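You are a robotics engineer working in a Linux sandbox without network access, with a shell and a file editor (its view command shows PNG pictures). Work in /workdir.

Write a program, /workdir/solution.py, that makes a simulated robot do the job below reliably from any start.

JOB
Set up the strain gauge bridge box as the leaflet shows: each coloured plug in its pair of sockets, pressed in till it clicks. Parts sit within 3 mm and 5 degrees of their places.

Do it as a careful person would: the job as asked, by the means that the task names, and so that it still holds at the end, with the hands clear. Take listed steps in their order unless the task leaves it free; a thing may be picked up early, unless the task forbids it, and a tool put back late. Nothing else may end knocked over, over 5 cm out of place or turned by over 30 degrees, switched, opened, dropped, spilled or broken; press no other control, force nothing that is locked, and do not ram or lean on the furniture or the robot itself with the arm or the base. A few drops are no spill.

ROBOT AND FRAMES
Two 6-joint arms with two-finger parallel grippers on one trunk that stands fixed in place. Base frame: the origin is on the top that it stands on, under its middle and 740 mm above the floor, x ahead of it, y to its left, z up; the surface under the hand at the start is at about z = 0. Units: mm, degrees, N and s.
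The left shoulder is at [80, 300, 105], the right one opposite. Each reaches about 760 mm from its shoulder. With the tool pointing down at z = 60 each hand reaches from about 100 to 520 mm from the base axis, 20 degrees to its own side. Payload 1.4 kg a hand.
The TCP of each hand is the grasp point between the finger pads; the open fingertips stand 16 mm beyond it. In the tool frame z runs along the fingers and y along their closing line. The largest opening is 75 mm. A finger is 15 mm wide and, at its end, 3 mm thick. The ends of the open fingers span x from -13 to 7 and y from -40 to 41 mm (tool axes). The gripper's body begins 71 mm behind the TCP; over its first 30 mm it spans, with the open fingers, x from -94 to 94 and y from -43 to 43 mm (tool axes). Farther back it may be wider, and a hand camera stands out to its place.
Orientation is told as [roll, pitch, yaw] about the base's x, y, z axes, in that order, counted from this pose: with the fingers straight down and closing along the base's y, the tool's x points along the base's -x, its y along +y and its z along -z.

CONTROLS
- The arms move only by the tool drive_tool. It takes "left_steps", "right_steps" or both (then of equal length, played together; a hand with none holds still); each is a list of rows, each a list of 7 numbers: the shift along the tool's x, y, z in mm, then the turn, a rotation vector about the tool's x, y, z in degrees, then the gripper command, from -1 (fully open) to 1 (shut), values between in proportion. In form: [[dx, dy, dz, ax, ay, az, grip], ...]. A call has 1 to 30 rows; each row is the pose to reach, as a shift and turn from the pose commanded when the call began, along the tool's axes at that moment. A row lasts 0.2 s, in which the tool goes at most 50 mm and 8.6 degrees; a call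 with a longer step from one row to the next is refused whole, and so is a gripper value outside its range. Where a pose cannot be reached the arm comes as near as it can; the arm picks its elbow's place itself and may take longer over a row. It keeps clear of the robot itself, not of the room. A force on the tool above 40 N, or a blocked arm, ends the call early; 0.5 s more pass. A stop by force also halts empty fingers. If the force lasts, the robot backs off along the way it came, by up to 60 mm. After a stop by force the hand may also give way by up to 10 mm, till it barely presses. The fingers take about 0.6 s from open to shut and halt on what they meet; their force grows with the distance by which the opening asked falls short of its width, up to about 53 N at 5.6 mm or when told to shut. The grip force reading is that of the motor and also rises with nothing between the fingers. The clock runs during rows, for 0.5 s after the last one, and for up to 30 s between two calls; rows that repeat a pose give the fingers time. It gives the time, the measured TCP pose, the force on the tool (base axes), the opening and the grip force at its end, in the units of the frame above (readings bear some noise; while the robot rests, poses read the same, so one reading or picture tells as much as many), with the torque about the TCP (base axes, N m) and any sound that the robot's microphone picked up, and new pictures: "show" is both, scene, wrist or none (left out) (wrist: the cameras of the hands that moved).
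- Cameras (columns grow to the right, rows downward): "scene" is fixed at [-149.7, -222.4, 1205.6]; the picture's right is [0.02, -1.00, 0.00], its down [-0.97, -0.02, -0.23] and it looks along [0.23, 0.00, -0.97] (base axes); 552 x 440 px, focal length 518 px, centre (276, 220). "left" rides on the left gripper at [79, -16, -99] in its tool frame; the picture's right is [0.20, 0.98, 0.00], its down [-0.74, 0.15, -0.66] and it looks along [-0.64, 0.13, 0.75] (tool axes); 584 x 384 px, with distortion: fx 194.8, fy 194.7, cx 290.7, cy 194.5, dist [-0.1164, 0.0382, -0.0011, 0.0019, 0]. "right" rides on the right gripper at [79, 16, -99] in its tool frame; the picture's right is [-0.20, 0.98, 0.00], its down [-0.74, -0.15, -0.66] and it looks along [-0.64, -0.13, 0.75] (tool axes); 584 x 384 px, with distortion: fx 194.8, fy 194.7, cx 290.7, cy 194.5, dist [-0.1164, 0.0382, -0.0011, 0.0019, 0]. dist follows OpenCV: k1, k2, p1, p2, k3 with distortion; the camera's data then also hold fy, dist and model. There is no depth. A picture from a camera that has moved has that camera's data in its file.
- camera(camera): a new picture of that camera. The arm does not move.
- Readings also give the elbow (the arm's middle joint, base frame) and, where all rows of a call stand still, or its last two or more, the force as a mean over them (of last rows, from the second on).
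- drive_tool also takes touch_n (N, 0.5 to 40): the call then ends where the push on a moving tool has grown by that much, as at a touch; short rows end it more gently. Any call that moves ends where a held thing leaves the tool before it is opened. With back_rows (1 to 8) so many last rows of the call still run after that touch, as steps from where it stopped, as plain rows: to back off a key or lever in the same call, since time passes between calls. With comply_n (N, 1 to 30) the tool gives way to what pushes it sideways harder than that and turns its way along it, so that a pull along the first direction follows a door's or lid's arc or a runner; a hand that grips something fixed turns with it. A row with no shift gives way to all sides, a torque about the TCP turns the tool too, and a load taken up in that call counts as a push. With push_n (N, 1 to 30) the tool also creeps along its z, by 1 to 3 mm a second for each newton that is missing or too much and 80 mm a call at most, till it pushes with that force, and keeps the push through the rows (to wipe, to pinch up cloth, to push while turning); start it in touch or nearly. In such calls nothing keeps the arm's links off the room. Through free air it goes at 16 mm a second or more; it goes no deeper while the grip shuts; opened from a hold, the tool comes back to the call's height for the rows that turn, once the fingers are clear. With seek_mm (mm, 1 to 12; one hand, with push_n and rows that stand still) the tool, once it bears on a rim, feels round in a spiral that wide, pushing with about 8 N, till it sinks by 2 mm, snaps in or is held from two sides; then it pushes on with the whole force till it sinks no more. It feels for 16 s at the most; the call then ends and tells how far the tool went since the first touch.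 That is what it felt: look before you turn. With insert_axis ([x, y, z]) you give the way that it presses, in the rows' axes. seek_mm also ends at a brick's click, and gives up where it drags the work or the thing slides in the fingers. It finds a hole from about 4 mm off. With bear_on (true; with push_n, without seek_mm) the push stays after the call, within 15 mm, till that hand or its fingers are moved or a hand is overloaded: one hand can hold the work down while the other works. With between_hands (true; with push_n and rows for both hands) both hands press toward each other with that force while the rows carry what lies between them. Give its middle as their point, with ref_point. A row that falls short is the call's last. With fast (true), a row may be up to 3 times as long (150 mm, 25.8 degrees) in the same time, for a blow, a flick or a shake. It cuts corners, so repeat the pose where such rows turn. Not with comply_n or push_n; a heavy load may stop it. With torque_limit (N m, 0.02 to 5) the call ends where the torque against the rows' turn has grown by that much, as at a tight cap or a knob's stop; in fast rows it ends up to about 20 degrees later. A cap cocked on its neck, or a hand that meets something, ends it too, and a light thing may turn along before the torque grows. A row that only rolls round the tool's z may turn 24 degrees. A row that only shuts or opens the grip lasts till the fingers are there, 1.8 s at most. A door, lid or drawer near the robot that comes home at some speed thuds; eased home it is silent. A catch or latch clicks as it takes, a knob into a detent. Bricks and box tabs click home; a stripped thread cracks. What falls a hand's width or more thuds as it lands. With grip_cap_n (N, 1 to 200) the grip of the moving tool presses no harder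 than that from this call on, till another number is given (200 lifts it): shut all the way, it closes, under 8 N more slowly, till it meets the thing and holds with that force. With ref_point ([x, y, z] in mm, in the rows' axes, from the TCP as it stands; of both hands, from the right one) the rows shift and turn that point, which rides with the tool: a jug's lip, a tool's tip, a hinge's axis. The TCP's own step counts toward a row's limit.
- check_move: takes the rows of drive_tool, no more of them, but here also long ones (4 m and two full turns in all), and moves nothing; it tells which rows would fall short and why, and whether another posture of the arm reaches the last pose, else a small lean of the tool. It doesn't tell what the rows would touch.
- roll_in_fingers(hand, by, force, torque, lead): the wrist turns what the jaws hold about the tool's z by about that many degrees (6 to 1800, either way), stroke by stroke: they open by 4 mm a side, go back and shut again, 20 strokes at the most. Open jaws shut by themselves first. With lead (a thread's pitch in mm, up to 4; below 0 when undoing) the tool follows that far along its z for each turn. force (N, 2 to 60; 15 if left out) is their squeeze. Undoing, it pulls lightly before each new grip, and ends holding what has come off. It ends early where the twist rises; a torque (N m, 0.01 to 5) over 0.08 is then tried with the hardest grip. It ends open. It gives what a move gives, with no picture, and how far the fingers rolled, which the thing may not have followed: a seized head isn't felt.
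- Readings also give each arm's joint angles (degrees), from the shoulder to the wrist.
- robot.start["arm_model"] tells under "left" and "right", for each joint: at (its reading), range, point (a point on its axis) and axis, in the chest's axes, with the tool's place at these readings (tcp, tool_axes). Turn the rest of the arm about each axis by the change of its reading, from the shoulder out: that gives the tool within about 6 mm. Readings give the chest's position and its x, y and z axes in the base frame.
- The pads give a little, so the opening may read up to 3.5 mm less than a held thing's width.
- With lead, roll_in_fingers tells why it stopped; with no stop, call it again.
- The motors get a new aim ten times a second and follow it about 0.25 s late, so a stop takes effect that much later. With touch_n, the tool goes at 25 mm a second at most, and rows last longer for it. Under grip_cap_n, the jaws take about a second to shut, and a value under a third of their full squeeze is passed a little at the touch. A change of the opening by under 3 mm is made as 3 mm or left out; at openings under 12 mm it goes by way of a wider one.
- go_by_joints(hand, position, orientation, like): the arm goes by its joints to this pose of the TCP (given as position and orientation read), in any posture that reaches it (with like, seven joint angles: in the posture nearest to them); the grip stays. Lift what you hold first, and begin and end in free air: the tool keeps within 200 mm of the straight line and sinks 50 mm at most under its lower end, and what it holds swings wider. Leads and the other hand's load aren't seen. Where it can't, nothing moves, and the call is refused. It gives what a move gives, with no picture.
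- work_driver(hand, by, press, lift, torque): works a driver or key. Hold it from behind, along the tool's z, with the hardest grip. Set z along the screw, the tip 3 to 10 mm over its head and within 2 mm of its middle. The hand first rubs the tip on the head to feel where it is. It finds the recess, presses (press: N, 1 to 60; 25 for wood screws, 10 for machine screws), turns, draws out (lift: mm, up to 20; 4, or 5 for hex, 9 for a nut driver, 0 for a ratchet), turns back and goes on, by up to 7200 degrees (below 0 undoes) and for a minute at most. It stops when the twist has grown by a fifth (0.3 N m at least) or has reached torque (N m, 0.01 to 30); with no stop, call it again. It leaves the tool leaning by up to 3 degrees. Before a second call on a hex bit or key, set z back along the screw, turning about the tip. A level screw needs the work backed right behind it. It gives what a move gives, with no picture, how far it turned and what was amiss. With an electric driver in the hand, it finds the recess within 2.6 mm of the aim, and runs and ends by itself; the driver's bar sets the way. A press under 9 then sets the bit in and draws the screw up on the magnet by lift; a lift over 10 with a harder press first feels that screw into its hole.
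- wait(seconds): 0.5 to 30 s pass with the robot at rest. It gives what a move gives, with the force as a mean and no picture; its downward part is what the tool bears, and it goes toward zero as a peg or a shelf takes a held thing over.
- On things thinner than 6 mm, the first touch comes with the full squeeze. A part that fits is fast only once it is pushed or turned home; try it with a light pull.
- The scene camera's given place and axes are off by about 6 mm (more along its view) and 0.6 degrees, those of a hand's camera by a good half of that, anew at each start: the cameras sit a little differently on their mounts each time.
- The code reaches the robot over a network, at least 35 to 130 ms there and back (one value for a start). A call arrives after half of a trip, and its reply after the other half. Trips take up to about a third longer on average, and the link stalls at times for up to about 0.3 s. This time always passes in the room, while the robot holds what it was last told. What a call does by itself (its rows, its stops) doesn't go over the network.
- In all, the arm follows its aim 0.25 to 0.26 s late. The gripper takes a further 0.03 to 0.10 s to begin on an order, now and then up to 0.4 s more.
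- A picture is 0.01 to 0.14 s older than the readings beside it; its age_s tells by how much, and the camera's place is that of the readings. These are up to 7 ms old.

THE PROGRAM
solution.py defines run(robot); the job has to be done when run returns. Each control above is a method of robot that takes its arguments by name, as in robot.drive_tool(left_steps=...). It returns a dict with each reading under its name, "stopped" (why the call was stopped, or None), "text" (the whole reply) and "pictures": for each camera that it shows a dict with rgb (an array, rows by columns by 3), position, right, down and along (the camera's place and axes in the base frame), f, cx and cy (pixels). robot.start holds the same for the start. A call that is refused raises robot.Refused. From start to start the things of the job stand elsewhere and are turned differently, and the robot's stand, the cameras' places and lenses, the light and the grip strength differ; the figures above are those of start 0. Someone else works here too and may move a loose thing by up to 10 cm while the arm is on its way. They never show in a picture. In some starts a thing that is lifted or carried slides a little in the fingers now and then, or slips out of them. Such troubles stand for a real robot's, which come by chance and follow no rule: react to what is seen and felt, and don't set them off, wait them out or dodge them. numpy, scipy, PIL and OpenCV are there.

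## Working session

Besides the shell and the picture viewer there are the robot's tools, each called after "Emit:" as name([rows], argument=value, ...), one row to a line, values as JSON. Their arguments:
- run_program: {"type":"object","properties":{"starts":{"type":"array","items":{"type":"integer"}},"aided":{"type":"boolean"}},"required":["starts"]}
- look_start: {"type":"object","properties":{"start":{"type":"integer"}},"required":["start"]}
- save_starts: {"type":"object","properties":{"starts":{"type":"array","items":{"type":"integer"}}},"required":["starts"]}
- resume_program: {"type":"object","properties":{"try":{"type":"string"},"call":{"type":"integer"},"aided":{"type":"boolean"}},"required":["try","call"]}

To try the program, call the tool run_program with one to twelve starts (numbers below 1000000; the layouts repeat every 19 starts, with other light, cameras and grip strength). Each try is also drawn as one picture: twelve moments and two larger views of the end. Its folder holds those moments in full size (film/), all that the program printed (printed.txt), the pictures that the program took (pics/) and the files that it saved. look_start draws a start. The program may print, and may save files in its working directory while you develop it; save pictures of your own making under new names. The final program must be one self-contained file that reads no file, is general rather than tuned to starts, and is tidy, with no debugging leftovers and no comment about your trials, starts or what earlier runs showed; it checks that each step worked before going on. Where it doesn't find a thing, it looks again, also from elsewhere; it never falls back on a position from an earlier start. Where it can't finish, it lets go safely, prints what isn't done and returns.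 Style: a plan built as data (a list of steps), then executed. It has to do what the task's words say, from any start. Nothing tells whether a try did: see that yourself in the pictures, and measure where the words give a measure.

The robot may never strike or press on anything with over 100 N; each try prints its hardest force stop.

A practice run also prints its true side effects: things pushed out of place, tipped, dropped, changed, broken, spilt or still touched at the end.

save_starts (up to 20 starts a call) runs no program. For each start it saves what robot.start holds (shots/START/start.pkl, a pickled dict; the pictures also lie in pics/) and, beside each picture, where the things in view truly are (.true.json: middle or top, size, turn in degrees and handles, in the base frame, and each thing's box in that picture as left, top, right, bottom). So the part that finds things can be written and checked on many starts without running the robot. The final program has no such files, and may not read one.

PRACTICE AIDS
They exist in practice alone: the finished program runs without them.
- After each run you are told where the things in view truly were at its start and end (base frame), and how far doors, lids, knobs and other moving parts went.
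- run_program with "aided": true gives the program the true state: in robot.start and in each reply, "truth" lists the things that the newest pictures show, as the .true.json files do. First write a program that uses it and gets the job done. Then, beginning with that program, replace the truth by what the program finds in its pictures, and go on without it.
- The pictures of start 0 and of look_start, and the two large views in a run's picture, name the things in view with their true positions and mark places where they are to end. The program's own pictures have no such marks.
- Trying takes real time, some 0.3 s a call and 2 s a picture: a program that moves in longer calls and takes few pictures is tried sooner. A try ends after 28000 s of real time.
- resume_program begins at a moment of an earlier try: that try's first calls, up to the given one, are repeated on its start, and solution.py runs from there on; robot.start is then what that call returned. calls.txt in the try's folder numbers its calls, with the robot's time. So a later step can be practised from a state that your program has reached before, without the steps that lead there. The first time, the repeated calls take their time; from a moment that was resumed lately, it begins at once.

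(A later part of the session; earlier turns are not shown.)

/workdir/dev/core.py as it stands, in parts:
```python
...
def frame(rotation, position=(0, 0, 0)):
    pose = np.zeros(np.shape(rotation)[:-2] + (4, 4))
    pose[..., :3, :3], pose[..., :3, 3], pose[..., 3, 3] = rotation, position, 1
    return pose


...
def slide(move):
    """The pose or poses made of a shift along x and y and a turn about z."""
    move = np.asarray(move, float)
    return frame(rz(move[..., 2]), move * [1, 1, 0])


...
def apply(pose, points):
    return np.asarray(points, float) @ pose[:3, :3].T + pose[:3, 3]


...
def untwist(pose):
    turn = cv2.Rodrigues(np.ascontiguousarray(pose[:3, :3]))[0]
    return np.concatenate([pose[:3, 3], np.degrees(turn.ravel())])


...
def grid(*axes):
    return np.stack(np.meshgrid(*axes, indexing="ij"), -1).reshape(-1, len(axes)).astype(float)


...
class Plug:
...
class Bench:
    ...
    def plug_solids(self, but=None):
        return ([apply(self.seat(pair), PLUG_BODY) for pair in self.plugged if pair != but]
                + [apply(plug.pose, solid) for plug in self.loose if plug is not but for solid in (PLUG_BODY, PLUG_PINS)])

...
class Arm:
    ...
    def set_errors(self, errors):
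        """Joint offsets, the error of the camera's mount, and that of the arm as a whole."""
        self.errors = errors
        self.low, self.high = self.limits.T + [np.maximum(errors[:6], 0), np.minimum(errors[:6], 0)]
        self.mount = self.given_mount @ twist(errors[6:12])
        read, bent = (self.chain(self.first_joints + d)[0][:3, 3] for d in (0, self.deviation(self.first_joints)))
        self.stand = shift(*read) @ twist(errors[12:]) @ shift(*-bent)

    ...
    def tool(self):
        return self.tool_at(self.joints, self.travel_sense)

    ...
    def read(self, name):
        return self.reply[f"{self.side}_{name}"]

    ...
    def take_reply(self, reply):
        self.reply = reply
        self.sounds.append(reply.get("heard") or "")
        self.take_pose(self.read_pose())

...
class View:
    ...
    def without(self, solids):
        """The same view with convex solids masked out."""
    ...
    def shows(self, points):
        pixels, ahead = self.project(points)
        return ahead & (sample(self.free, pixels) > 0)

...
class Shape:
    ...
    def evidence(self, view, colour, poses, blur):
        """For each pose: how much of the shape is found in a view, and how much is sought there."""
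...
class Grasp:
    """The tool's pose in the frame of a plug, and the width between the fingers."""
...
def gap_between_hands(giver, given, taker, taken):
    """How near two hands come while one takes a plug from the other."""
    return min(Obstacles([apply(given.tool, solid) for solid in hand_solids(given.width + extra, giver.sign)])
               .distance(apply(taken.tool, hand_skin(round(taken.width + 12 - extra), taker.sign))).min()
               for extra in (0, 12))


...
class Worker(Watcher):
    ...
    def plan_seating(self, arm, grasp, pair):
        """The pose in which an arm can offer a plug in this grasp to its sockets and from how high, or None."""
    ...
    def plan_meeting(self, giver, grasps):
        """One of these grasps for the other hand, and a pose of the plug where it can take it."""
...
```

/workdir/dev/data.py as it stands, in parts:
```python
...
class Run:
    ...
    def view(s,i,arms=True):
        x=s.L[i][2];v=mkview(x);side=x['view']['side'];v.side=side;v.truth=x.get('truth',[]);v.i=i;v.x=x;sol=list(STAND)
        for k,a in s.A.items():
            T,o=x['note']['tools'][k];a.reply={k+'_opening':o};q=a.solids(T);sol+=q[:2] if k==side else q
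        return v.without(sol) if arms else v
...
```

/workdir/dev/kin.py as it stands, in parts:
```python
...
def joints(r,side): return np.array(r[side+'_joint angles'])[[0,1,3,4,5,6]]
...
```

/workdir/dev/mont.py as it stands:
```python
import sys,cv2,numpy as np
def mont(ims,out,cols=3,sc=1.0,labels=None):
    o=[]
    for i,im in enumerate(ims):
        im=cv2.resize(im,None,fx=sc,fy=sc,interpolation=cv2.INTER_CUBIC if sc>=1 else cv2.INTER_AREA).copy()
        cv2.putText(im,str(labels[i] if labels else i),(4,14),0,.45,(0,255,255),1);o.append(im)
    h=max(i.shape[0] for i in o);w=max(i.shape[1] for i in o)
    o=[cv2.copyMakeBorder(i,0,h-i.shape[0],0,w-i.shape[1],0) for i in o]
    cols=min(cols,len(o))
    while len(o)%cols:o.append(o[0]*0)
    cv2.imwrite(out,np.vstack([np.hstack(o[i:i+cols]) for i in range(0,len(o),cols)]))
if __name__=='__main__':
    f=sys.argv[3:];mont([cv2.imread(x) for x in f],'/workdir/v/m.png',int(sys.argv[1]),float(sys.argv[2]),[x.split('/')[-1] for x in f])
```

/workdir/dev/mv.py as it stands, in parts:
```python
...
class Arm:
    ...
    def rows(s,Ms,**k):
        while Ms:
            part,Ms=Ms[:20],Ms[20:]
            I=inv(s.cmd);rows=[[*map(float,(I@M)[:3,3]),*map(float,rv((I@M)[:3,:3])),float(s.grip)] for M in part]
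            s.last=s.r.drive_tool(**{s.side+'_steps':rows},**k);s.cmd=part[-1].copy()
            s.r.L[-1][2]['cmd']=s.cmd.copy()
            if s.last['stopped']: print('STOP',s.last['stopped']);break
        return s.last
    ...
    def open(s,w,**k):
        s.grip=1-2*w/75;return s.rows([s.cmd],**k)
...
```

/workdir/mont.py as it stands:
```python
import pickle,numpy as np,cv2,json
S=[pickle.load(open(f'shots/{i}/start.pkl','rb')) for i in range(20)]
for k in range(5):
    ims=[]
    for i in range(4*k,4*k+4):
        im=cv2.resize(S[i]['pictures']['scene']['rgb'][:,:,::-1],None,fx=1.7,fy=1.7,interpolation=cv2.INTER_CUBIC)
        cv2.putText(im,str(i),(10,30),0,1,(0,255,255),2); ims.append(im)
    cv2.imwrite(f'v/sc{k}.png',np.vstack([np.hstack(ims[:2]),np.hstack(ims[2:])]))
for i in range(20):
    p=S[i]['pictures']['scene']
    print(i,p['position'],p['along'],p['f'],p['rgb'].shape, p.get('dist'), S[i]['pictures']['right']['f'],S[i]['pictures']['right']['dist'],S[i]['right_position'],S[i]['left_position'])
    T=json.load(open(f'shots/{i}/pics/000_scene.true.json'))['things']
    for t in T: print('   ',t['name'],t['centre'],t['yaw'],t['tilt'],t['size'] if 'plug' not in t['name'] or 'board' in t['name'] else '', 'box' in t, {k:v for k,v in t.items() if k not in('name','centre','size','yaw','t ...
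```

```bash
cd /workdir; cat > /tmp/cb.py <<'E'
from data import *
import re
name=['021_start0','021_start7'][int(sys.argv[1])];r=Run(name);rng=np.random.default_rng(0)
idx=sorted({int(m) for m in re.findall(r'\[(\d+) \d+s\]   seek white',open(f'runs/{name}/trace.txt').read())})
out=[]
for i in idx:
    x=r.L[i][2]
    if x['tag']=='survey' or 'note' not in x: continue
    v=r.view(i);b=x['note']['bench']
    v=v.without(b.plug_solids()+[apply(p,PLUG_BODY) for c,p in x['note']['held'].values()])
    def near(box):
        P=box@slide(grid(range(-3,4),range(-3,4),[0]))
        f,s=BOX_SHAPE.evidence(v,'white',P,1.0);k=(f/s).argmax()
        vis=v.shows(apply(box,BOX_SHAPE.points[:BOX_SHAPE.edge_count])).mean()
        return f[k]/s[k],vis
    m,vis=near(b.box)
    alt=[near(b.box@slide([d*np.cos(a),d*np.sin(a),rng.normal()*d/10])) for d in (15,30,60,90) for a in rng.uniform(0,6.28,5)]
    out.append((vis,m,i,x['tag'],np.array(alt)))
for vis,m,i,t,alt in sorted(out,key=lambda o:o[0])[::2]: print(i,t,'vis %.2f m %.2f'%(vis,m),'alt max by d',alt[:,0].reshape(4,5).max(1),'med %.2f'%np.median(alt[:,0]))
E
./py /tmp/cb.py 0 | tail -30;  ./py /tmp/cb.py 1 | tail -30
```

```text
373 held vis 0.00 m 0.00 alt max by d [0. 0. 0. 0.] med 0.00
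529 held vis 0.00 m 0.00 alt max by d [0. 0. 0. 0.] med 0.00
686 held vis 0.00 m 0.00 alt max by d [0. 0. 0. 0.] med 0.00
781 pick vis 0.00 m 0.00 alt max by d [0. 0. 0. 0.] med 0.00
872 pick vis 0.00 m 0.00 alt max by d [0. 0. 0. 0.] med 0.00
1002 pick vis 0.00 m 0.00 alt max by d [0. 0. 0. 0.] med 0.00
1088 pick vis 0.00 m 0.00 alt max by d [0.   0.   0.   0.03] med 0.00
1242 pick vis 0.00 m 0.00 alt max by d [0.   0.   0.   0.24] med 0.00
1320 pick vis 0.00 m 0.00 alt max by d [0.   0.04 0.28 0.16] med 0.00
1414 held vis 0.00 m 0.00 alt max by d [0.   0.   0.   0.02] med 0.00
230 pick vis 0.03 m 0.37 alt max by d [1.19 0.53 0.58 0.26] med 0.15
292 pick vis 0.04 m 0.98 alt max by d [0.85 0.43 0.49 0.42] med 0.40
139 pick vis 0.14 m 1.31 alt max by d [0.93 0.57 0.1  0.  ] med 0.18
959 pick vis 0.15 m 0.45 alt max by d [0.41 0.43 0.41 0.61] med 0.35
639 held vis 0.23 m 1.25 alt max by d [1.12 1.11 0.86 0.65] med 0.63
419 pick vis 0.37 m 1.18 alt max by d [0.79 0.77 0.68 0.48] med 0.60
1372 held vis 0.42 m 1.29 alt max by d [1.06 1.04 0.83 0.47] med 0.46
720 held vis 0.49 m 1.42 alt max by d [1.17 0.95 0.55 0.51] med 0.47
448 held vis 0.54 m 1.39 alt max by d [1.33 1.33 0.52 0.45] med 0.48
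398 pick vis 0.58 m 0.94 alt max by d [0.8  0.63 0.4  0.37] med 0.40
1196 held vis 0.59 m 1.37 alt max by d [0.89 0.56 0.38 0.4 ] med 0.32
765 held vis 0.66 m 1.63 alt max by d [1.12 0.81 0.49 0.8 ] med 0.51
77  vis 0.75 m 1.52 alt max by d [1.21 1.04 0.84 0.81] med 0.72
1028 pick vis 0.94 m 1.21 alt max by d [0.89 0.7  0.8  0.4 ] med 0.51
181 pick vis 0.00 m 0.00 alt max by d [0. 0. 0. 0.] med 0.00
500 pick vis 0.00 m 0.00 alt max by d [0.   0.15 0.23 0.01] med 0.00
654 pick vis 0.00 m 0.00 alt max by d [0.   0.   0.33 0.37] med 0.00
710 pick vis 0.00 m 0.00 alt max by d [0.   0.   0.1  0.32] med 0.00
1011 held vis 0.00 m 0.00 alt max by d [0. 0. 0. 0.] med 0.00
108 pick vis 0.22 m 1.52 alt max by d [0.68 0.77 0.33 0.34] med 0.34
285 held vis 0.24 m 1.34 alt max by d [1.18 1.09 0.91 1.03] med 0.87
890 pick vis 0.24 m 1.40 alt max by d [1.09 0.83 0.62 0.54] med 0.59
1019 pick vis 0.27 m 0.92 alt max by d [0.72 0.65 0.3  0.19] med 0.29
576 pick vis 0.32 m 1.45 alt max by d [0.93 1.09 0.85 0.83] med 0.79
373 pick vis 0.33 m 1.42 alt max by d [1.14 1.17 0.98 0.74] med 0.74
366 held vis 0.37 m 1.39 alt max by d [0.95 0.92 0.55 0.43] med 0.54
547 pick vis 0.39 m 1.13 alt max by d [0.95 0.72 0.76 0.59] med 0.65
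1047 held vis 0.39 m 1.04 alt max by d [0.88 0.52 0.31 0.53] med 0.33
120 held vis 0.47 m 1.61 alt max by d [1.32 1.3  0.93 0.78] med 0.76
253 held vis 0.49 m 1.38 alt max by d [1.29 0.64 0.61 0.3 ] med 0.56
78  vis 0.54 m 1.53 alt max by d [1.21 1.13 0.81 0.52] med 0.54
753 held vis 0.56 m 1.62 alt max by d [1.1  0.78 0.43 0.29] med 0.33
566 held vis 0.57 m 1.37 alt max by d [1.23 0.94 0.91 0.77] med 0.83
226 pick vis 0.67 m 1.37 alt max by d [1.16 1.12 0.78 0.65] med 0.75
```

```bash
cd /workdir; ./tr 021_start7 440 496 "  seek|wide"; echo; ./tr 021_start7 544 566 "  seek|wide"; echo;  ./tr 021_start7 785 853 "  seek|wide"; echo; ./tr 021_start7 905 965 "  seek|wide"
```

```text
[441 802s]   opening 15.2
[445 808s]   refit held 0.65 [-3.2 -0.6 -1.7  0.1 -1.9  0.2] err [ 1.1  0.4 -0.2] tilt 2 yaw -1
[445 808s] plug_in left (2, 'bridge') [  0.   -6.3 179.9] 28 [ 5.8  0.  17.7]
[447 812s]   refit held 0.64 [-0.1  0.  -0.3  0.3  3.3 -0.1] err [-0.2  0.3  0.8] tilt -0 yaw -1
[447 812s]   box [-0.  -0.1] [-0.5  0.1 -0.5]
[449 814s]   refit held 0.66 [ 0.4  0.   0.3 -0.  -0.1  0.1] err [ 0.  -0.6 -0.3] tilt 1 yaw -0
[449 814s]   box [ 1.4 -0.2] [ 0.8 -0.1 -0.5]
[458 823s]   press [5, 11] False [-0.4 -0.4  5. ]
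[462 828s]   press [15, 19, 23, 27] False [-2.3 -2.5 -2.8]
[469 838s]   refit proud 0.66 [-1.2 -0.9  2.4 -1.  -0.  -1.4] err [ 0.9  0.7 -0.9] tilt -1 yaw -2
[469 838s] push_home (2, 'bridge')
[481 856s] heard snap
[481 856s]   press [6, 14, 20, 25, 29, 33] True [-3.8 -0.5 -0.9]
[483 858s] take_up green left 34.0 1.0 50.0 [470.  10.   8.]
[486 867s]   refit pick 1.10 [ 1.8  1.5  1.1 -0.3 -0.4  0.8] err [ 0.1 -1.6 -1.5] tilt -0 yaw -1
[489 870s]   refit pick 1.08 [ 0.1 -0.2  0.4 -0.9 -0.6  0.7] err [-0.  -1.2 -1.9] tilt -1 yaw -1
[494 876s] PRINT plug green into dummy 2: the left hand was held up
[496 878s] take_up green right 34.0 9.9 50.0 [468.  11.   9.]

[544 1005s] consider white 0.81 [238. -11.  15.] err [ 1.3 -1.1  0.2] tilt 2 yaw 0
[544 1005s] surveyed 6 []
[544 1005s] take_up green left 34.0 2.1 50.0 [469.  10.   9.]
[547 1015s]   refit pick 1.07 [ 1.4  0.8  1.   1.2 -1.7  2. ] err [-0.5 -1.5 -1.5] tilt -1 yaw -2
[551 1018s]   refit pick 1.06 [ 0.1 -0.3  0.1  0.3 -0.5  0.6] err [-0.7 -1.2 -1.5] tilt -0 yaw -2
[556 1024s]   opening 33.8
[558 1025s]   refit held 0.75 [ 0.1  0.3  0.5 -0.2 -0.1 -0.1] err [-1.7 -1.1 -2.2] tilt -1 yaw -3
[564 1025s] lay_down left [136.  -3.  11.]
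[566 1029s]   refit held 0.65 [-1.1 -1.5 -2.5 -0.6 -0.4  0.5] err [ 0.4 -0.4 -0.2] tilt -1 yaw -3

[786 1412s]   refit hand 0.60 [-1.4  3.7 -2.1 -2.3  0.8 -2.1] err [-0.8  0.7 -0.9] tilt 0 yaw 2
[788 1413s]   refit hand 0.62 [-1.4  3.9 -2.5 -3.   1.5 -1.8] err [-0.8  0.6 -0.5] tilt -1 yaw 2
[791 1417s]   opening 15.2
[795 1422s]   refit held 0.70 [-0.4 -0.2  0.8 -0.  -3.   0.1] err [-0.9  1.2 -1.1] tilt 1 yaw -1
[795 1422s] plug_in left (3, 'bridge') [  0.  -0. 180.] 52 [ 5.1 -0.  15.1]
[797 1427s]   refit held 0.65 [ 0.6  0.3  0.4 -0.  -4.3  0.2] err [-2.6  0.6 -1.3] tilt 3 yaw 1
[797 1427s]   box [-1.5 -0. ] [-1.   0.4 -0.5]
[799 1429s]   refit held 0.67 [ 1.2  0.4  0.7 -0.  -1.6  0.1] err [-3.9  0.7 -2. ] tilt -3 yaw 0
[799 1429s]   box [0. 0.] [-1.   0.4 -0.5]
[808 1438s]   press [5, 11] False [-1.   0.7 14.2]
[810 1440s]   refit held 0.72 [ 0.3  0.4  0.3 -0.1  0.1  0.2] err [-3.5 -1.2 -2.2] tilt -7 yaw -0
[810 1440s]   box [0. 0.] [-1.   0.4 -0.5]
[819 1450s]   press [5, 11] False [-1.1 -0.2 14.2]
[821 1451s]   refit held 0.70 [ 0.1  0.5  0.4 -0.   1.2  0.3] err [-4.  -1.  -1.8] tilt -6 yaw 1
[821 1451s]   box [ 0.7 -1.3] [-0.4 -0.8 -0.5]
[830 1461s]   press [5, 11] False [-2.7  0.3  5.8]
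[834 1466s]   press [15, 19, 23, 27] False [-6.8 -0.6 -4.7]
[841 1478s]   refit proud 0.81 [-2.6  1.1  2.4  0.9 -3.   0.7] err [ 1.3 -0.8 -0.9] tilt -1 yaw 0
[841 1478s] push_home (3, 'bridge')
[849 1492s] heard snap
[849 1492s]   press [6, 14, 20, 25, 29, 33] True [ 0.6 -0.6 -0.5]

[906 1552s]   refit hand 0.72 [-2.1 -1.9 -1.1 -0.8 -0.6 -1. ] err [ 1.1 -3.7  0.4] tilt 7 yaw 2
[909 1554s]   refit hand 0.71 [-3.7 -1.3 -0.3 -1.3 -0.  -1. ] err [ 2.6 -4.1 -0.5] tilt 7 yaw 2
[914 1558s]   opening 15.4
[918 1565s]   refit held 0.71 [ 2.  -0.5 -2.6  0.1 -1.9 -0.1] err [ 0.9 -2.1  1.5] tilt 0 yaw -1
[918 1565s] plug_in right (3, 'shunt') [0. 0. 0.] 52 [-0.2  0.  18.4]
[920 1570s]   refit held 0.69 [ 0.9 -0.7 -1.2  0.2  2.1 -0.1] err [1.1 0.6 1.7] tilt 0 yaw 0
[920 1570s]   box [-1.1  0.2] [-1.5 -0.6 -0.5]
[922 1572s]   refit held 0.71 [-0.2 -0.6  0.2  0.2  0.2  0.1] err [0.4 1.  1.2] tilt 1 yaw 1
[922 1572s]   box [0.8 0.4] [-0.7 -0.2 -0.5]
[929 1578s]   press [5, 11] False [ 0.8  0.6 10.4]
[931 1579s]   refit held 0.71 [ 0.1 -0.6 -0.1  0.3 -0.1  0.1] err [0.2 1.2 2.1] tilt -1 yaw -0
[931 1579s]   box [ 0.1 -0.3] [-0.7 -0.5 -0.5]
[936 1584s]   press [5, 11] False [ 1.3 -0.1 11.8]
[938 1585s]   refit held 0.70 [-0.2 -0.6  0.3 -0.  -0.1 -0.3] err [-0.2  1.2  1.8] tilt -1 yaw -1
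[938 1585s]   box [0.2 0.2] [-0.4 -0.3 -0.5]
[947 1593s]   press [5, 11] False [ 0.4  1.1 12. ]
[949 1594s]   refit held 0.71 [ 0.2 -0.5 -0.1  0.1 -0.  -0.4] err [-0.4  0.6  2. ] tilt -1 yaw -1
[949 1594s]   box [-0.1 -0.1] [-0.6 -0.4 -0.5]
[958 1602s]   press [5, 11] False [ 1.9 -1.7  4.2]
[960 1604s] heard snap
[960 1604s]   press [15, 19, 23, 27] True [ 2. -2. -2.]
```

```bash
cd /workdir; cat > dev/calls.py <<'E'
from data import *
r=Run(sys.argv[1]);side=sys.argv[2];a=r.A[side]
a.set_errors([r.L[i][2]['view']['errors'] for i in r.cams if r.L[i][2]['view']['side']==side][-1])
for i in range(int(sys.argv[3]),int(sys.argv[4])+1):
    n,k,x=r.L[i]
    if side+'_position' in x:
        a.take_reply(x);rows=k.get(side+'_steps')
        print(i,n[:5],rows and (len(rows),np.round(rows[-1],1)),a.tool[:3,3].round(1),a.tool[:3,2].round(2),'F',np.round(x[side+'_contact_force']),x[side+'_opening'],a.joints.round(),x.get('stopped') or '',[v for k,v in x.items() if 'reach' in k] or '')
    else: print(i,n)
E
./py dev/calls.py 021_start7 left 484 495; ./tr 021_start7 870 905 "  seek"
```

```text
484 drive None [237.  316.6 238.5] [ 0.57  0.07 -0.82] F [ 1. -1.  0.] 15.0 [ -5. -35. 105.  75.  90.  -0.]  
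485 drive (16, array([ -72.9, -328.4,  252.6,   32.7,   12. ,   59.7,   -0.3])) [468.   12.   69.9] [ 0.17 -0.29 -0.94] F [-4.  2. -1.] 49.9 [ 34.  46.  52.  63.  80. -26.]  
486 camera
487 drive (3, array([ 9.9, -1.8, 22.5,  0.9,  0.2,  0.1, -0.3])) [469.3   8.8  47. ] [ 0.16 -0.3  -0.94] F [-9.  6. -2.] 49.9 [ 34.  47.  56.  59.  79. -27.]  
488 drive (1, array([-0. , -0.2,  1.1,  0.3, -0.1,  0.1, -0.3])) [469.3   8.2  46. ] [ 0.16 -0.3  -0.94] F [-12.   6.  -2.] 49.9 [ 34.  47.  56.  59.  79. -27.]  
489 camera
490 drive (4, array([ 9. ,  0.4, 22.6,  0.9,  0.9,  0.3, -0.3])) [468.8   8.1  24.7] [ 0.14 -0.3  -0.94] F [ 0. -1.  1.] 49.9 [ 34.  48.  59.  56.  78. -28.]  
491 drive (1, array([ 1.1,  0.6,  2.6,  0.3,  0.3,  0. , -0.3])) [469.    8.1  19.9] [ 0.13 -0.29 -0.95] F [ 3. -2.  1.] 49.9 [ 34.  49.  58.  57.  78. -28.]  
492 drive (1, array([-0.3,  0.4, -1.5, -0.1, -0.3, -0.1, -0.3])) [468.5   7.8  19.2] [ 0.13 -0.29 -0.95] F [-1.  0. -0.] 49.9 [ 34.  49.  58.  56.  78. -28.]  
493 drive (1, array([-0.5,  0.9, -2.1, -0.4, -0.1, -0.1, -0.3])) [468.    8.6  17.6] [ 0.13 -0.29 -0.95] F [-3.  2. -1.] 49.9 [ 34.  49.  59.  56.  78. -28.]  
494 drive (3, array([ -9. ,  -2.5, -21.8,  -0.7,  -0.9,  -0.2,  -0.3])) [468.8   7.6  38. ] [ 0.15 -0.3  -0.94] F [-1.  0. -3.] 49.9 [ 34.  47.  57.  58.  78. -28.]  
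495 wait None [468.2   8.3  37.7] [ 0.15 -0.3  -0.94] F [ 1. -1. -1.] 49.9 [ 34.  47.  57.  58.  78. -28.]  
[870 1509s] lay_down right [129.  46.   9.]
[873 1517s]   refit held 0.88 [-0.1 -0.4 -0.1  3.9  0.5 -0.5] err [2.4 0.5 0.4] tilt 2 yaw 0
[878 1522s]   refit lay 1.15 [ 1.4  0.9  0.8  1.3 -0.9  0.3] err [ 1.9 -1.1 -1.9] tilt 1 yaw -1
[878 1522s]   wide 1.16 err [ 2.  -1.6 -2. ] tilt 1 yaw -0
[886 1522s] take_up red left 34.0 1.0 50.0 [128.  43.   9.]
[890 1532s]   refit pick 1.13 [ 1.2  2.5 -0.9  2.7  0.6  1.4] err [ 0.7 -4.  -0.8] tilt 4 yaw -0
[890 1532s]   wide 1.15 err [ 0.6 -4.6 -0.8] tilt 5 yaw -0
[893 1535s]   refit pick 1.15 [ 0.5  0.5  0.1  0.9 -0.4  0.8] err [ 0.1 -4.7 -0.8] tilt 5 yaw -1
[893 1535s]   wide 1.12 err [ 0.2 -3.5 -0.7] tilt 5 yaw -1
[898 1540s]   opening 33.1
[900 1542s]   refit held 1.00 [ 0.6  1.   1.1  3.5 -0.7  1. ] err [ 0.5 -5.7 -1.7] tilt 8 yaw -1
[900 1542s] hand_over left [326. 126. 142.] 0.0
[902 1546s]   refit held 0.99 [ 0.5  0.7  0.3 -0.3 -0.2 -0.1] err [-1.5 -5.9 -1. ] tilt 8 yaw 2
```

```bash
cd /workdir; cat dev/dry.py dev/ed.py; cat >> dev/data.py <<'E'
def job_at(r,i):
    """the program's state at a logged look"""
    class Rb:
        start=r.robot.start;Refused=KeyError
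        def check_move(s,**k): return dict(text='')
    j=Job(Rb());n=r.L[i][2]['note'];j.bench=copy.deepcopy(n['bench'])
    for a in j.arms:
        a.set_errors([r.L[k][2]['view']['errors'] for k in r.cams if r.L[k][2]['view']['side']==a.side][-1])
        a.take_reply(next(x[2] for x in r.L[i::-1] if 'left_position' in x[2]));a.command=a.joints
        if a.side in n['held']:
            c,p=n['held'][a.side];a.plug=Plug(c,p);a.grasp=Grasp(inv(p)@n['tools'][a.side][0],min((16.,32.,34.,46.),key=lambda w:abs(w-.6-a.read('opening'))))
    return j
E
cat > /tmp/n1.py <<'E'
from data import *
r=Run('021_start0');i=[k for k in r.cams if k<=1557][-1];j=job_at(r,i);a=j.arms[1];print(i,untwist(inv(frame(TOOL_DOWN))@a.grasp.tool),a.grasp.tool[:3,2])
print(j.plan_seating(a,a.grasp,(3,'bridge')))
G=sorted(j.side_grasps,key=lambda g:g.cost)
ok=[(k,g) for k,g in enumerate(G[:1500]) if gap_between_hands(a,a.grasp,j.arms[0],g)>2];print(len(ok),[(k,round(g.cost,1)) for k,g in ok[:10]])
for k,g in ok[:6]:print(k,g.tool[:3,2],j.plan_meeting(a,[g]) is not None)
for arm in j.arms: print(arm.side,[int(j.plan_seating(arm,g,(3,'bridge')) is not None) for g in j.top_grasps])
E
./py /tmp/n1.py; ./tr 021_start0 1528 1557
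```

```text
"""Kinematic dry run of the planner on the 19 layouts."""
import sys;sys.path.insert(0,'/workdir/dev')
from lay import *
class Fake:
    class Refused(Exception):pass
    def __init__(s,n): s.start=pickle.load(open(f'/workdir/shots/{n}/start.pkl','rb'));s.st={k:v for k,v in s.start.items()};s.st['stopped']=None;s.time=0;s.T={}
    def pose(s,h):
        if h not in s.T: r,p,y=s.st[h+'_orientation'];s.T[h]=frame(rz(y)@ry(p)@rx(r)@TOOL_DOWN,s.st[h+'_position'])
        return s.T[h]
    def drive_tool(s,**k):
        for h in('left','right'):
            if h+'_steps' in k:
                row=k[h+'_steps'][-1];T=s.T[h]=s.pose(h)@twist(np.array(row[:6]));s.time+=.6+.2*len(k[h+'_steps'])
                s.st[h+'_position']=T[:3,3];s.st[h+'_orientation']=Rotation.from_matrix(T[:3,:3]@TOOL_DOWN).as_euler('xyz',degrees=True)
                if row[6]<1:s.st[h+'_opening']=(1-row[6])*37.5
        return dict(s.st)
    def check_move(s,**k): return dict(text='')
class Dry(Worker):
    def look(s,a):pass
    def locate_resting(s,*a):pass
    def locate_held(s,*a):pass
    def locate_offered(s,g,t):return g.held_pose
    def check_box(s,*a):pass
    def track_box(s,*a):pass
    def shut_on(s,a,p,w): a.robot.st[a.side+'_opening']=w;super().shut_on(a,p,w)
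    def press(s,*a): return True
    def take_up(s,p): s.o+=f'{p.arm.side[0]}{ {16:"W",34:"N",46:"L"}[p.grasp.width]}{p.grasp.cost:.0f}/{p.opening-p.grasp.width:.0f}';super().take_up(p)
    def hand_over(s,g,t,p): s.o+=f'H{p[2,3]:.0f}';super().hand_over(g,t,p)
    def lay_down(s,*a): s.o+='_';super().lay_down(*a)
for n in map(int,sys.argv[1:]):
    r=Fake(n);w=Dry(r);w.bench=bench_of(n);w.o='';t=time.time()
    for a in w.arms:a.drive([PARKED[a.side]])
    for c,pair in PLAN_:
        w.o+=' '+c[:3]+':';w.tried=[]
        try:
            for k in range(8):
                if pair in w.bench.plugged:w.o+='p'+w.plan_push(pair)[0].side[0];break
                w.advance(pair)
        except Setback as e:
            w.o+=f'!!{e}!!'
            for a in w.arms:a.plug=a.grasp=None;a.drive([PARKED[a.side]])
    print(n,f'{r.time:.0f}s cpu{time.time()-t:.0f}',w.o,flush=True)
def sub(f,a,b,n=1):
    import glob
    f=glob.glob('/workdir/src/'+f+'*')[0] if '/' not in f else f
    s=open(f).read();assert a in s,(f,a);open(f,'w').write(s.replace(a,b,n))
def cut(f,a,b,new):
    """replace from a up to (not including) b; b None = to the end"""
    import glob
    f=glob.glob('/workdir/src/'+f+'*')[0] if '/' not in f else f
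    s=open(f).read();i=s.index(a);j=len(s) if b is None else s.index(b,i+1);open(f,'w').write(s[:i]+new+s[j:])
1548 [ -6.09  -0.   -14.22  48.92  -0.   173.22] [-0.52  0.   -0.85]
(array([[-1., -0.,  0.,  0.],
       [ 0., -1.,  0.,  0.],
       [ 0.,  0.,  1.,  0.],
       [ 0.,  0.,  0.,  1.]]), 52)
666 [(0, 0.0), (3, 0.0), (4, 0.2), (7, 0.2), (8, 0.3), (10, 0.3), (12, 0.3), (13, 0.3), (14, 0.3), (15, 0.3)]
0 [-0.  1. -0.] True
3 [ 0. -1.  0.] True
4 [-0.  1. -0.] True
7 [ 0. -1.  0.] True
8 [-0.    0.98 -0.17] True
10 [-0.  1. -0.] True
right [1, 1, 1, 1, 1, 1, 1, 1, 1, 1, 1, 1, 1, 1, 1, 1, 1, 1]
left [0, 0, 0, 0, 0, 0, 0, 0, 0, 0, 0, 0, 0, 0, 0, 1, 1, 0]
[1530 3197s] consider white 0.85 [ 370. -200.    8.] err [-0.9 -0.2  0.3] tilt 1 yaw 0
[1530 3197s] surveyed 2 []
[1530 3197s] hand_over right [248.  -9. 120.] 4.0
[1532 3202s]   refit held 0.86 [ 0.  -0.2  0.4  1.5 -0.1 -0.1] err [-1.3  2.  -3.2] tilt 3 yaw 0
[1536 3207s]   refit hand 0.34 [ 0.2  3.2 -2.8 -3.1  1.5  0.3] err [-1.1 -0.5 -0.3] tilt -0 yaw 2
[1539 3209s]   refit hand 0.29 [ 2.9  4.1 -2.6 -3.2 -0.8 -0.6] err [-4.1 -1.4 -0.5] tilt 1 yaw -1
[1544 3214s]   opening 15.1
[1548 3220s]   refit held 0.68 [-12.3  -1.8 -13.9   0.1 -21.7   0.6] err [10.6  0.3  6.9] tilt 15 yaw -27
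[1557 3220s] PRINT plug black into bridge 3: there is no room to change the grip
```

```bash
cd /workdir; for t in pick lay proud hand held; do echo -n "$t: "; cat runs/021_*/trace.txt | grep "refit $t" | awk '{print $5}' | sort -n | head -12 | xargs; done; echo -n "consider: "; cat runs/021_*/trace.txt | grep consider | awk '$5>0.4 && $5<0.8 {print $5 substr($4,1,3)}' | sort -n | xargs; ./tr 021_start7 1055 1071; ./tr 021_start7 0 125 | grep -v refit
```

```text
pick: 0.80 0.82 0.84 0.84 0.86 0.87 0.90 0.90 0.90 0.91 0.91 0.91
lay: 0.85 1.00 1.06 1.07 1.10 1.13 1.15 1.19
proud: 0.64 0.66 0.73 0.81 0.82 0.84 0.85 1.00 1.02 1.03 1.03 1.06
hand: 0.29 0.29 0.34 0.36 0.44 0.46 0.53 0.55 0.57 0.59 0.60 0.62
held: 0.18 0.26 0.28 0.29 0.32 0.34 0.34 0.34 0.36 0.47 0.51 0.52
consider: 0.42bla 0.42bla 0.42whi 0.43whi 0.44bla 0.44whi 0.48bla 0.48whi 0.49bla 0.67whi 0.69whi 0.73whi 0.73whi 0.75whi 0.78ora 0.78whi 0.79whi 0.79whi
[1057 1772s] heard snap
[1057 1772s]   press [15, 19, 23, 27] True [ 1.1 -0.5 -1.8]
[1065 1786s]   refit proud 0.82 [ 1.4 -0.2 -1.5  0.5  1.1 -0.7] err [ 0.2  1.1 -0.1] tilt -1 yaw -1
[1065 1786s]   refit proud 1.07 [ 0.2  0.1 -2.1  0.6 -0.3  0.1] err [ 1.2  0.4 -0.4] tilt -0 yaw -0
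[1068 1792s]   refit proud 1.03 [ 0.6  0.3 -3.1  0.4 -0.3 -0.3] err [-0.1 -0.1  0.6] tilt -1 yaw -1
[1070 1796s]   refit proud 0.73 [ 0.3  0.5 -2.8  0.8  0.3  0.4] err [0.3 0.2 0.3] tilt -0 yaw -0
[1070 1796s]   refit proud 0.85 [ 0.8  0.  -2.9  0.6  0.3 -0.3] err [0.8 0.9 0.4] tilt 1 yaw -1
[1070 1796s]   refit proud 0.84 [-0.   0.3 -2.8  0.4  0.1 -0. ] err [0.7 0.2 0.3] tilt -1 yaw -1
[1070 1796s]   refit proud 1.03 [ 0.3  0.3 -2.5 -0.  -0.3 -0.2] err [0.4 0.9 1. ] tilt -1 yaw -1
[1070 1796s]   refit proud 1.20 [ 0.1  0.3 -1.8  0.3 -0.3 -0. ] err [0.6 0.5 0.3] tilt -1 yaw -1
[1070 1796s]   refit proud 1.08 [ 0.2 -0.  -3.1  0.5  0.2  0.3] err [0.6 0.9 0.6] tilt 1 yaw -0
[1070 1796s]   refit proud 1.06 [ 0.6  0.2 -2.9 -0.  -0.2 -0.2] err [0.3 0.9 0.4] tilt -1 yaw -1
[1070 1796s]   refit proud 0.64 [-0.3  0.7 -1.4 -1.   0.  -0. ] err [ 1.3  0.1 -0.1] tilt -1 yaw -1
[1071 1802s] PRINT The bridge box is set up.
[1071 1802s] real 2393 cpu 289
[57 116s] fit 3.5 4.2
[78 160s]   seek white 1.21 [ 1.5 -0.6 -0.6]
[78 160s]   seek grey 0.97 [-0.3 -0.4 -0. ]
[78 160s]   seek grey 0.96 [1.2 0.1 0.3]
[78 160s]   seek white 0.86 [-0.2  3.1 -0. ]
[81 178s] consider orange 1.06 [312.  27.  38.] err [ 0.7 -0.2  0. ] tilt 0 yaw -0
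[81 178s] consider black 0.89 [312. -44.  38.] err [1.6 0.3 0.2] tilt 1 yaw -1
[81 178s] consider blue 1.14 [ 328. -461.   37.] err [-0.5 -0.   0.8] tilt 0 yaw 0
[81 178s] consider red 1.01 [ 317. -533.   38.] err [-0.7 -0.2  0.4] tilt 0 yaw 0
[81 178s]   wide 1.13 err [-0.8 -0.7 -0.7] tilt -1 yaw -2
[87 189s]   wide 1.05 err [ 1.2 -0.4 -0.8] tilt -1 yaw 0
[87 189s] consider green 1.05 [469.  10.   9.] err [ 1.2 -0.4 -0.8] tilt -1 yaw 0
[87 189s]   wide 1.05 err [-1.7  2.1  0.3] tilt -3 yaw 0
[92 200s]   wide 1.13 err [-1.   0.9  0.5] tilt -1 yaw -0
[92 200s] consider red 1.13 [ 155. -370.    7.] err [-1.   0.9  0.5] tilt -1 yaw -0
[92 200s]   wide 1.08 err [0.2 0.  1.2] tilt 1 yaw -1
[98 217s]   wide 1.03 err [ 1.9 -0.9  1.1] tilt 1 yaw -0
[98 217s] consider yellow 1.03 [162. 112.   9.] err [ 1.9 -0.9  1.1] tilt 1 yaw -0
[98 217s]   wide 0.93 err [ 0.7 -0.3 -0.5] tilt 1 yaw 0
[98 217s]   wide 1.05 err [-1.9 -0.2 -0.6] tilt 0 yaw -0
[98 217s]   wide 0.28 no truth
[98 217s]   wide 0.15 no truth
[98 217s]   wide 0.12 no truth
[98 217s]   wide 0.14 err [ 46.3  28.6 -12.4] tilt 89 yaw -0
[98 217s]   wide 1.05 err [-1.9 -0.1 -0.5] tilt -0 yaw -0
[98 217s] consider black 1.05 [427. -67.  11.] err [-1.9 -0.1 -0.5] tilt -0 yaw -0
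[101 228s]   wide 1.00 err [ 0.4 -0.3 -0.3] tilt 2 yaw 1
[101 228s] consider black 1.00 [ 343. -408.   11.] err [ 0.4 -0.3 -0.3] tilt 2 yaw 1
[101 228s]   wide 0.44 err [ 6.9 -0.5  9.2] tilt 3 yaw -89
[101 228s]   wide 0.64 err [-0.2  0.4  0.1] tilt 2 yaw 2
[101 228s]   wide 0.23 no truth
[101 228s]   wide 0.19 no truth
[101 228s]   wide 0.23 no truth
[101 228s]   wide 0.19 err [ -3.8  26.2 -20.7] tilt -0 yaw 78
[103 233s]   wide 0.73 err [-0.3 -0.2 -0.3] tilt 0 yaw 0
[103 233s] consider white 0.73 [ 408. -561.   14.] err [-0.3 -0.2 -0.3] tilt 0 yaw 0
[106 242s]   wide 0.73 err [ 0.4 -0.5  0.9] tilt 0 yaw 1
[106 242s] consider white 0.73 [239. -12.  14.] err [ 0.4 -0.5  0.9] tilt 0 yaw 1
[106 242s] take_up black right 16.0 0.0 32.0 [312. -44.  38.]
[108 245s]   seek white 1.53 [-0.8 -0.7 -0.3]
[116 252s]   opening 15.2
[118 254s] plug_in right (1, 'bridge') [0. 0. 0.] 52 [ 0.5 -0.  17.4]
[120 256s]   seek white 1.60 [ 0.1 -0.1 -0.7]
[120 256s]   box [-0.1  0.2] [-0.6  0.1 -0.5]
[122 258s]   box [-0.1  0.2] [-0.7  0.2 -0.5]
```

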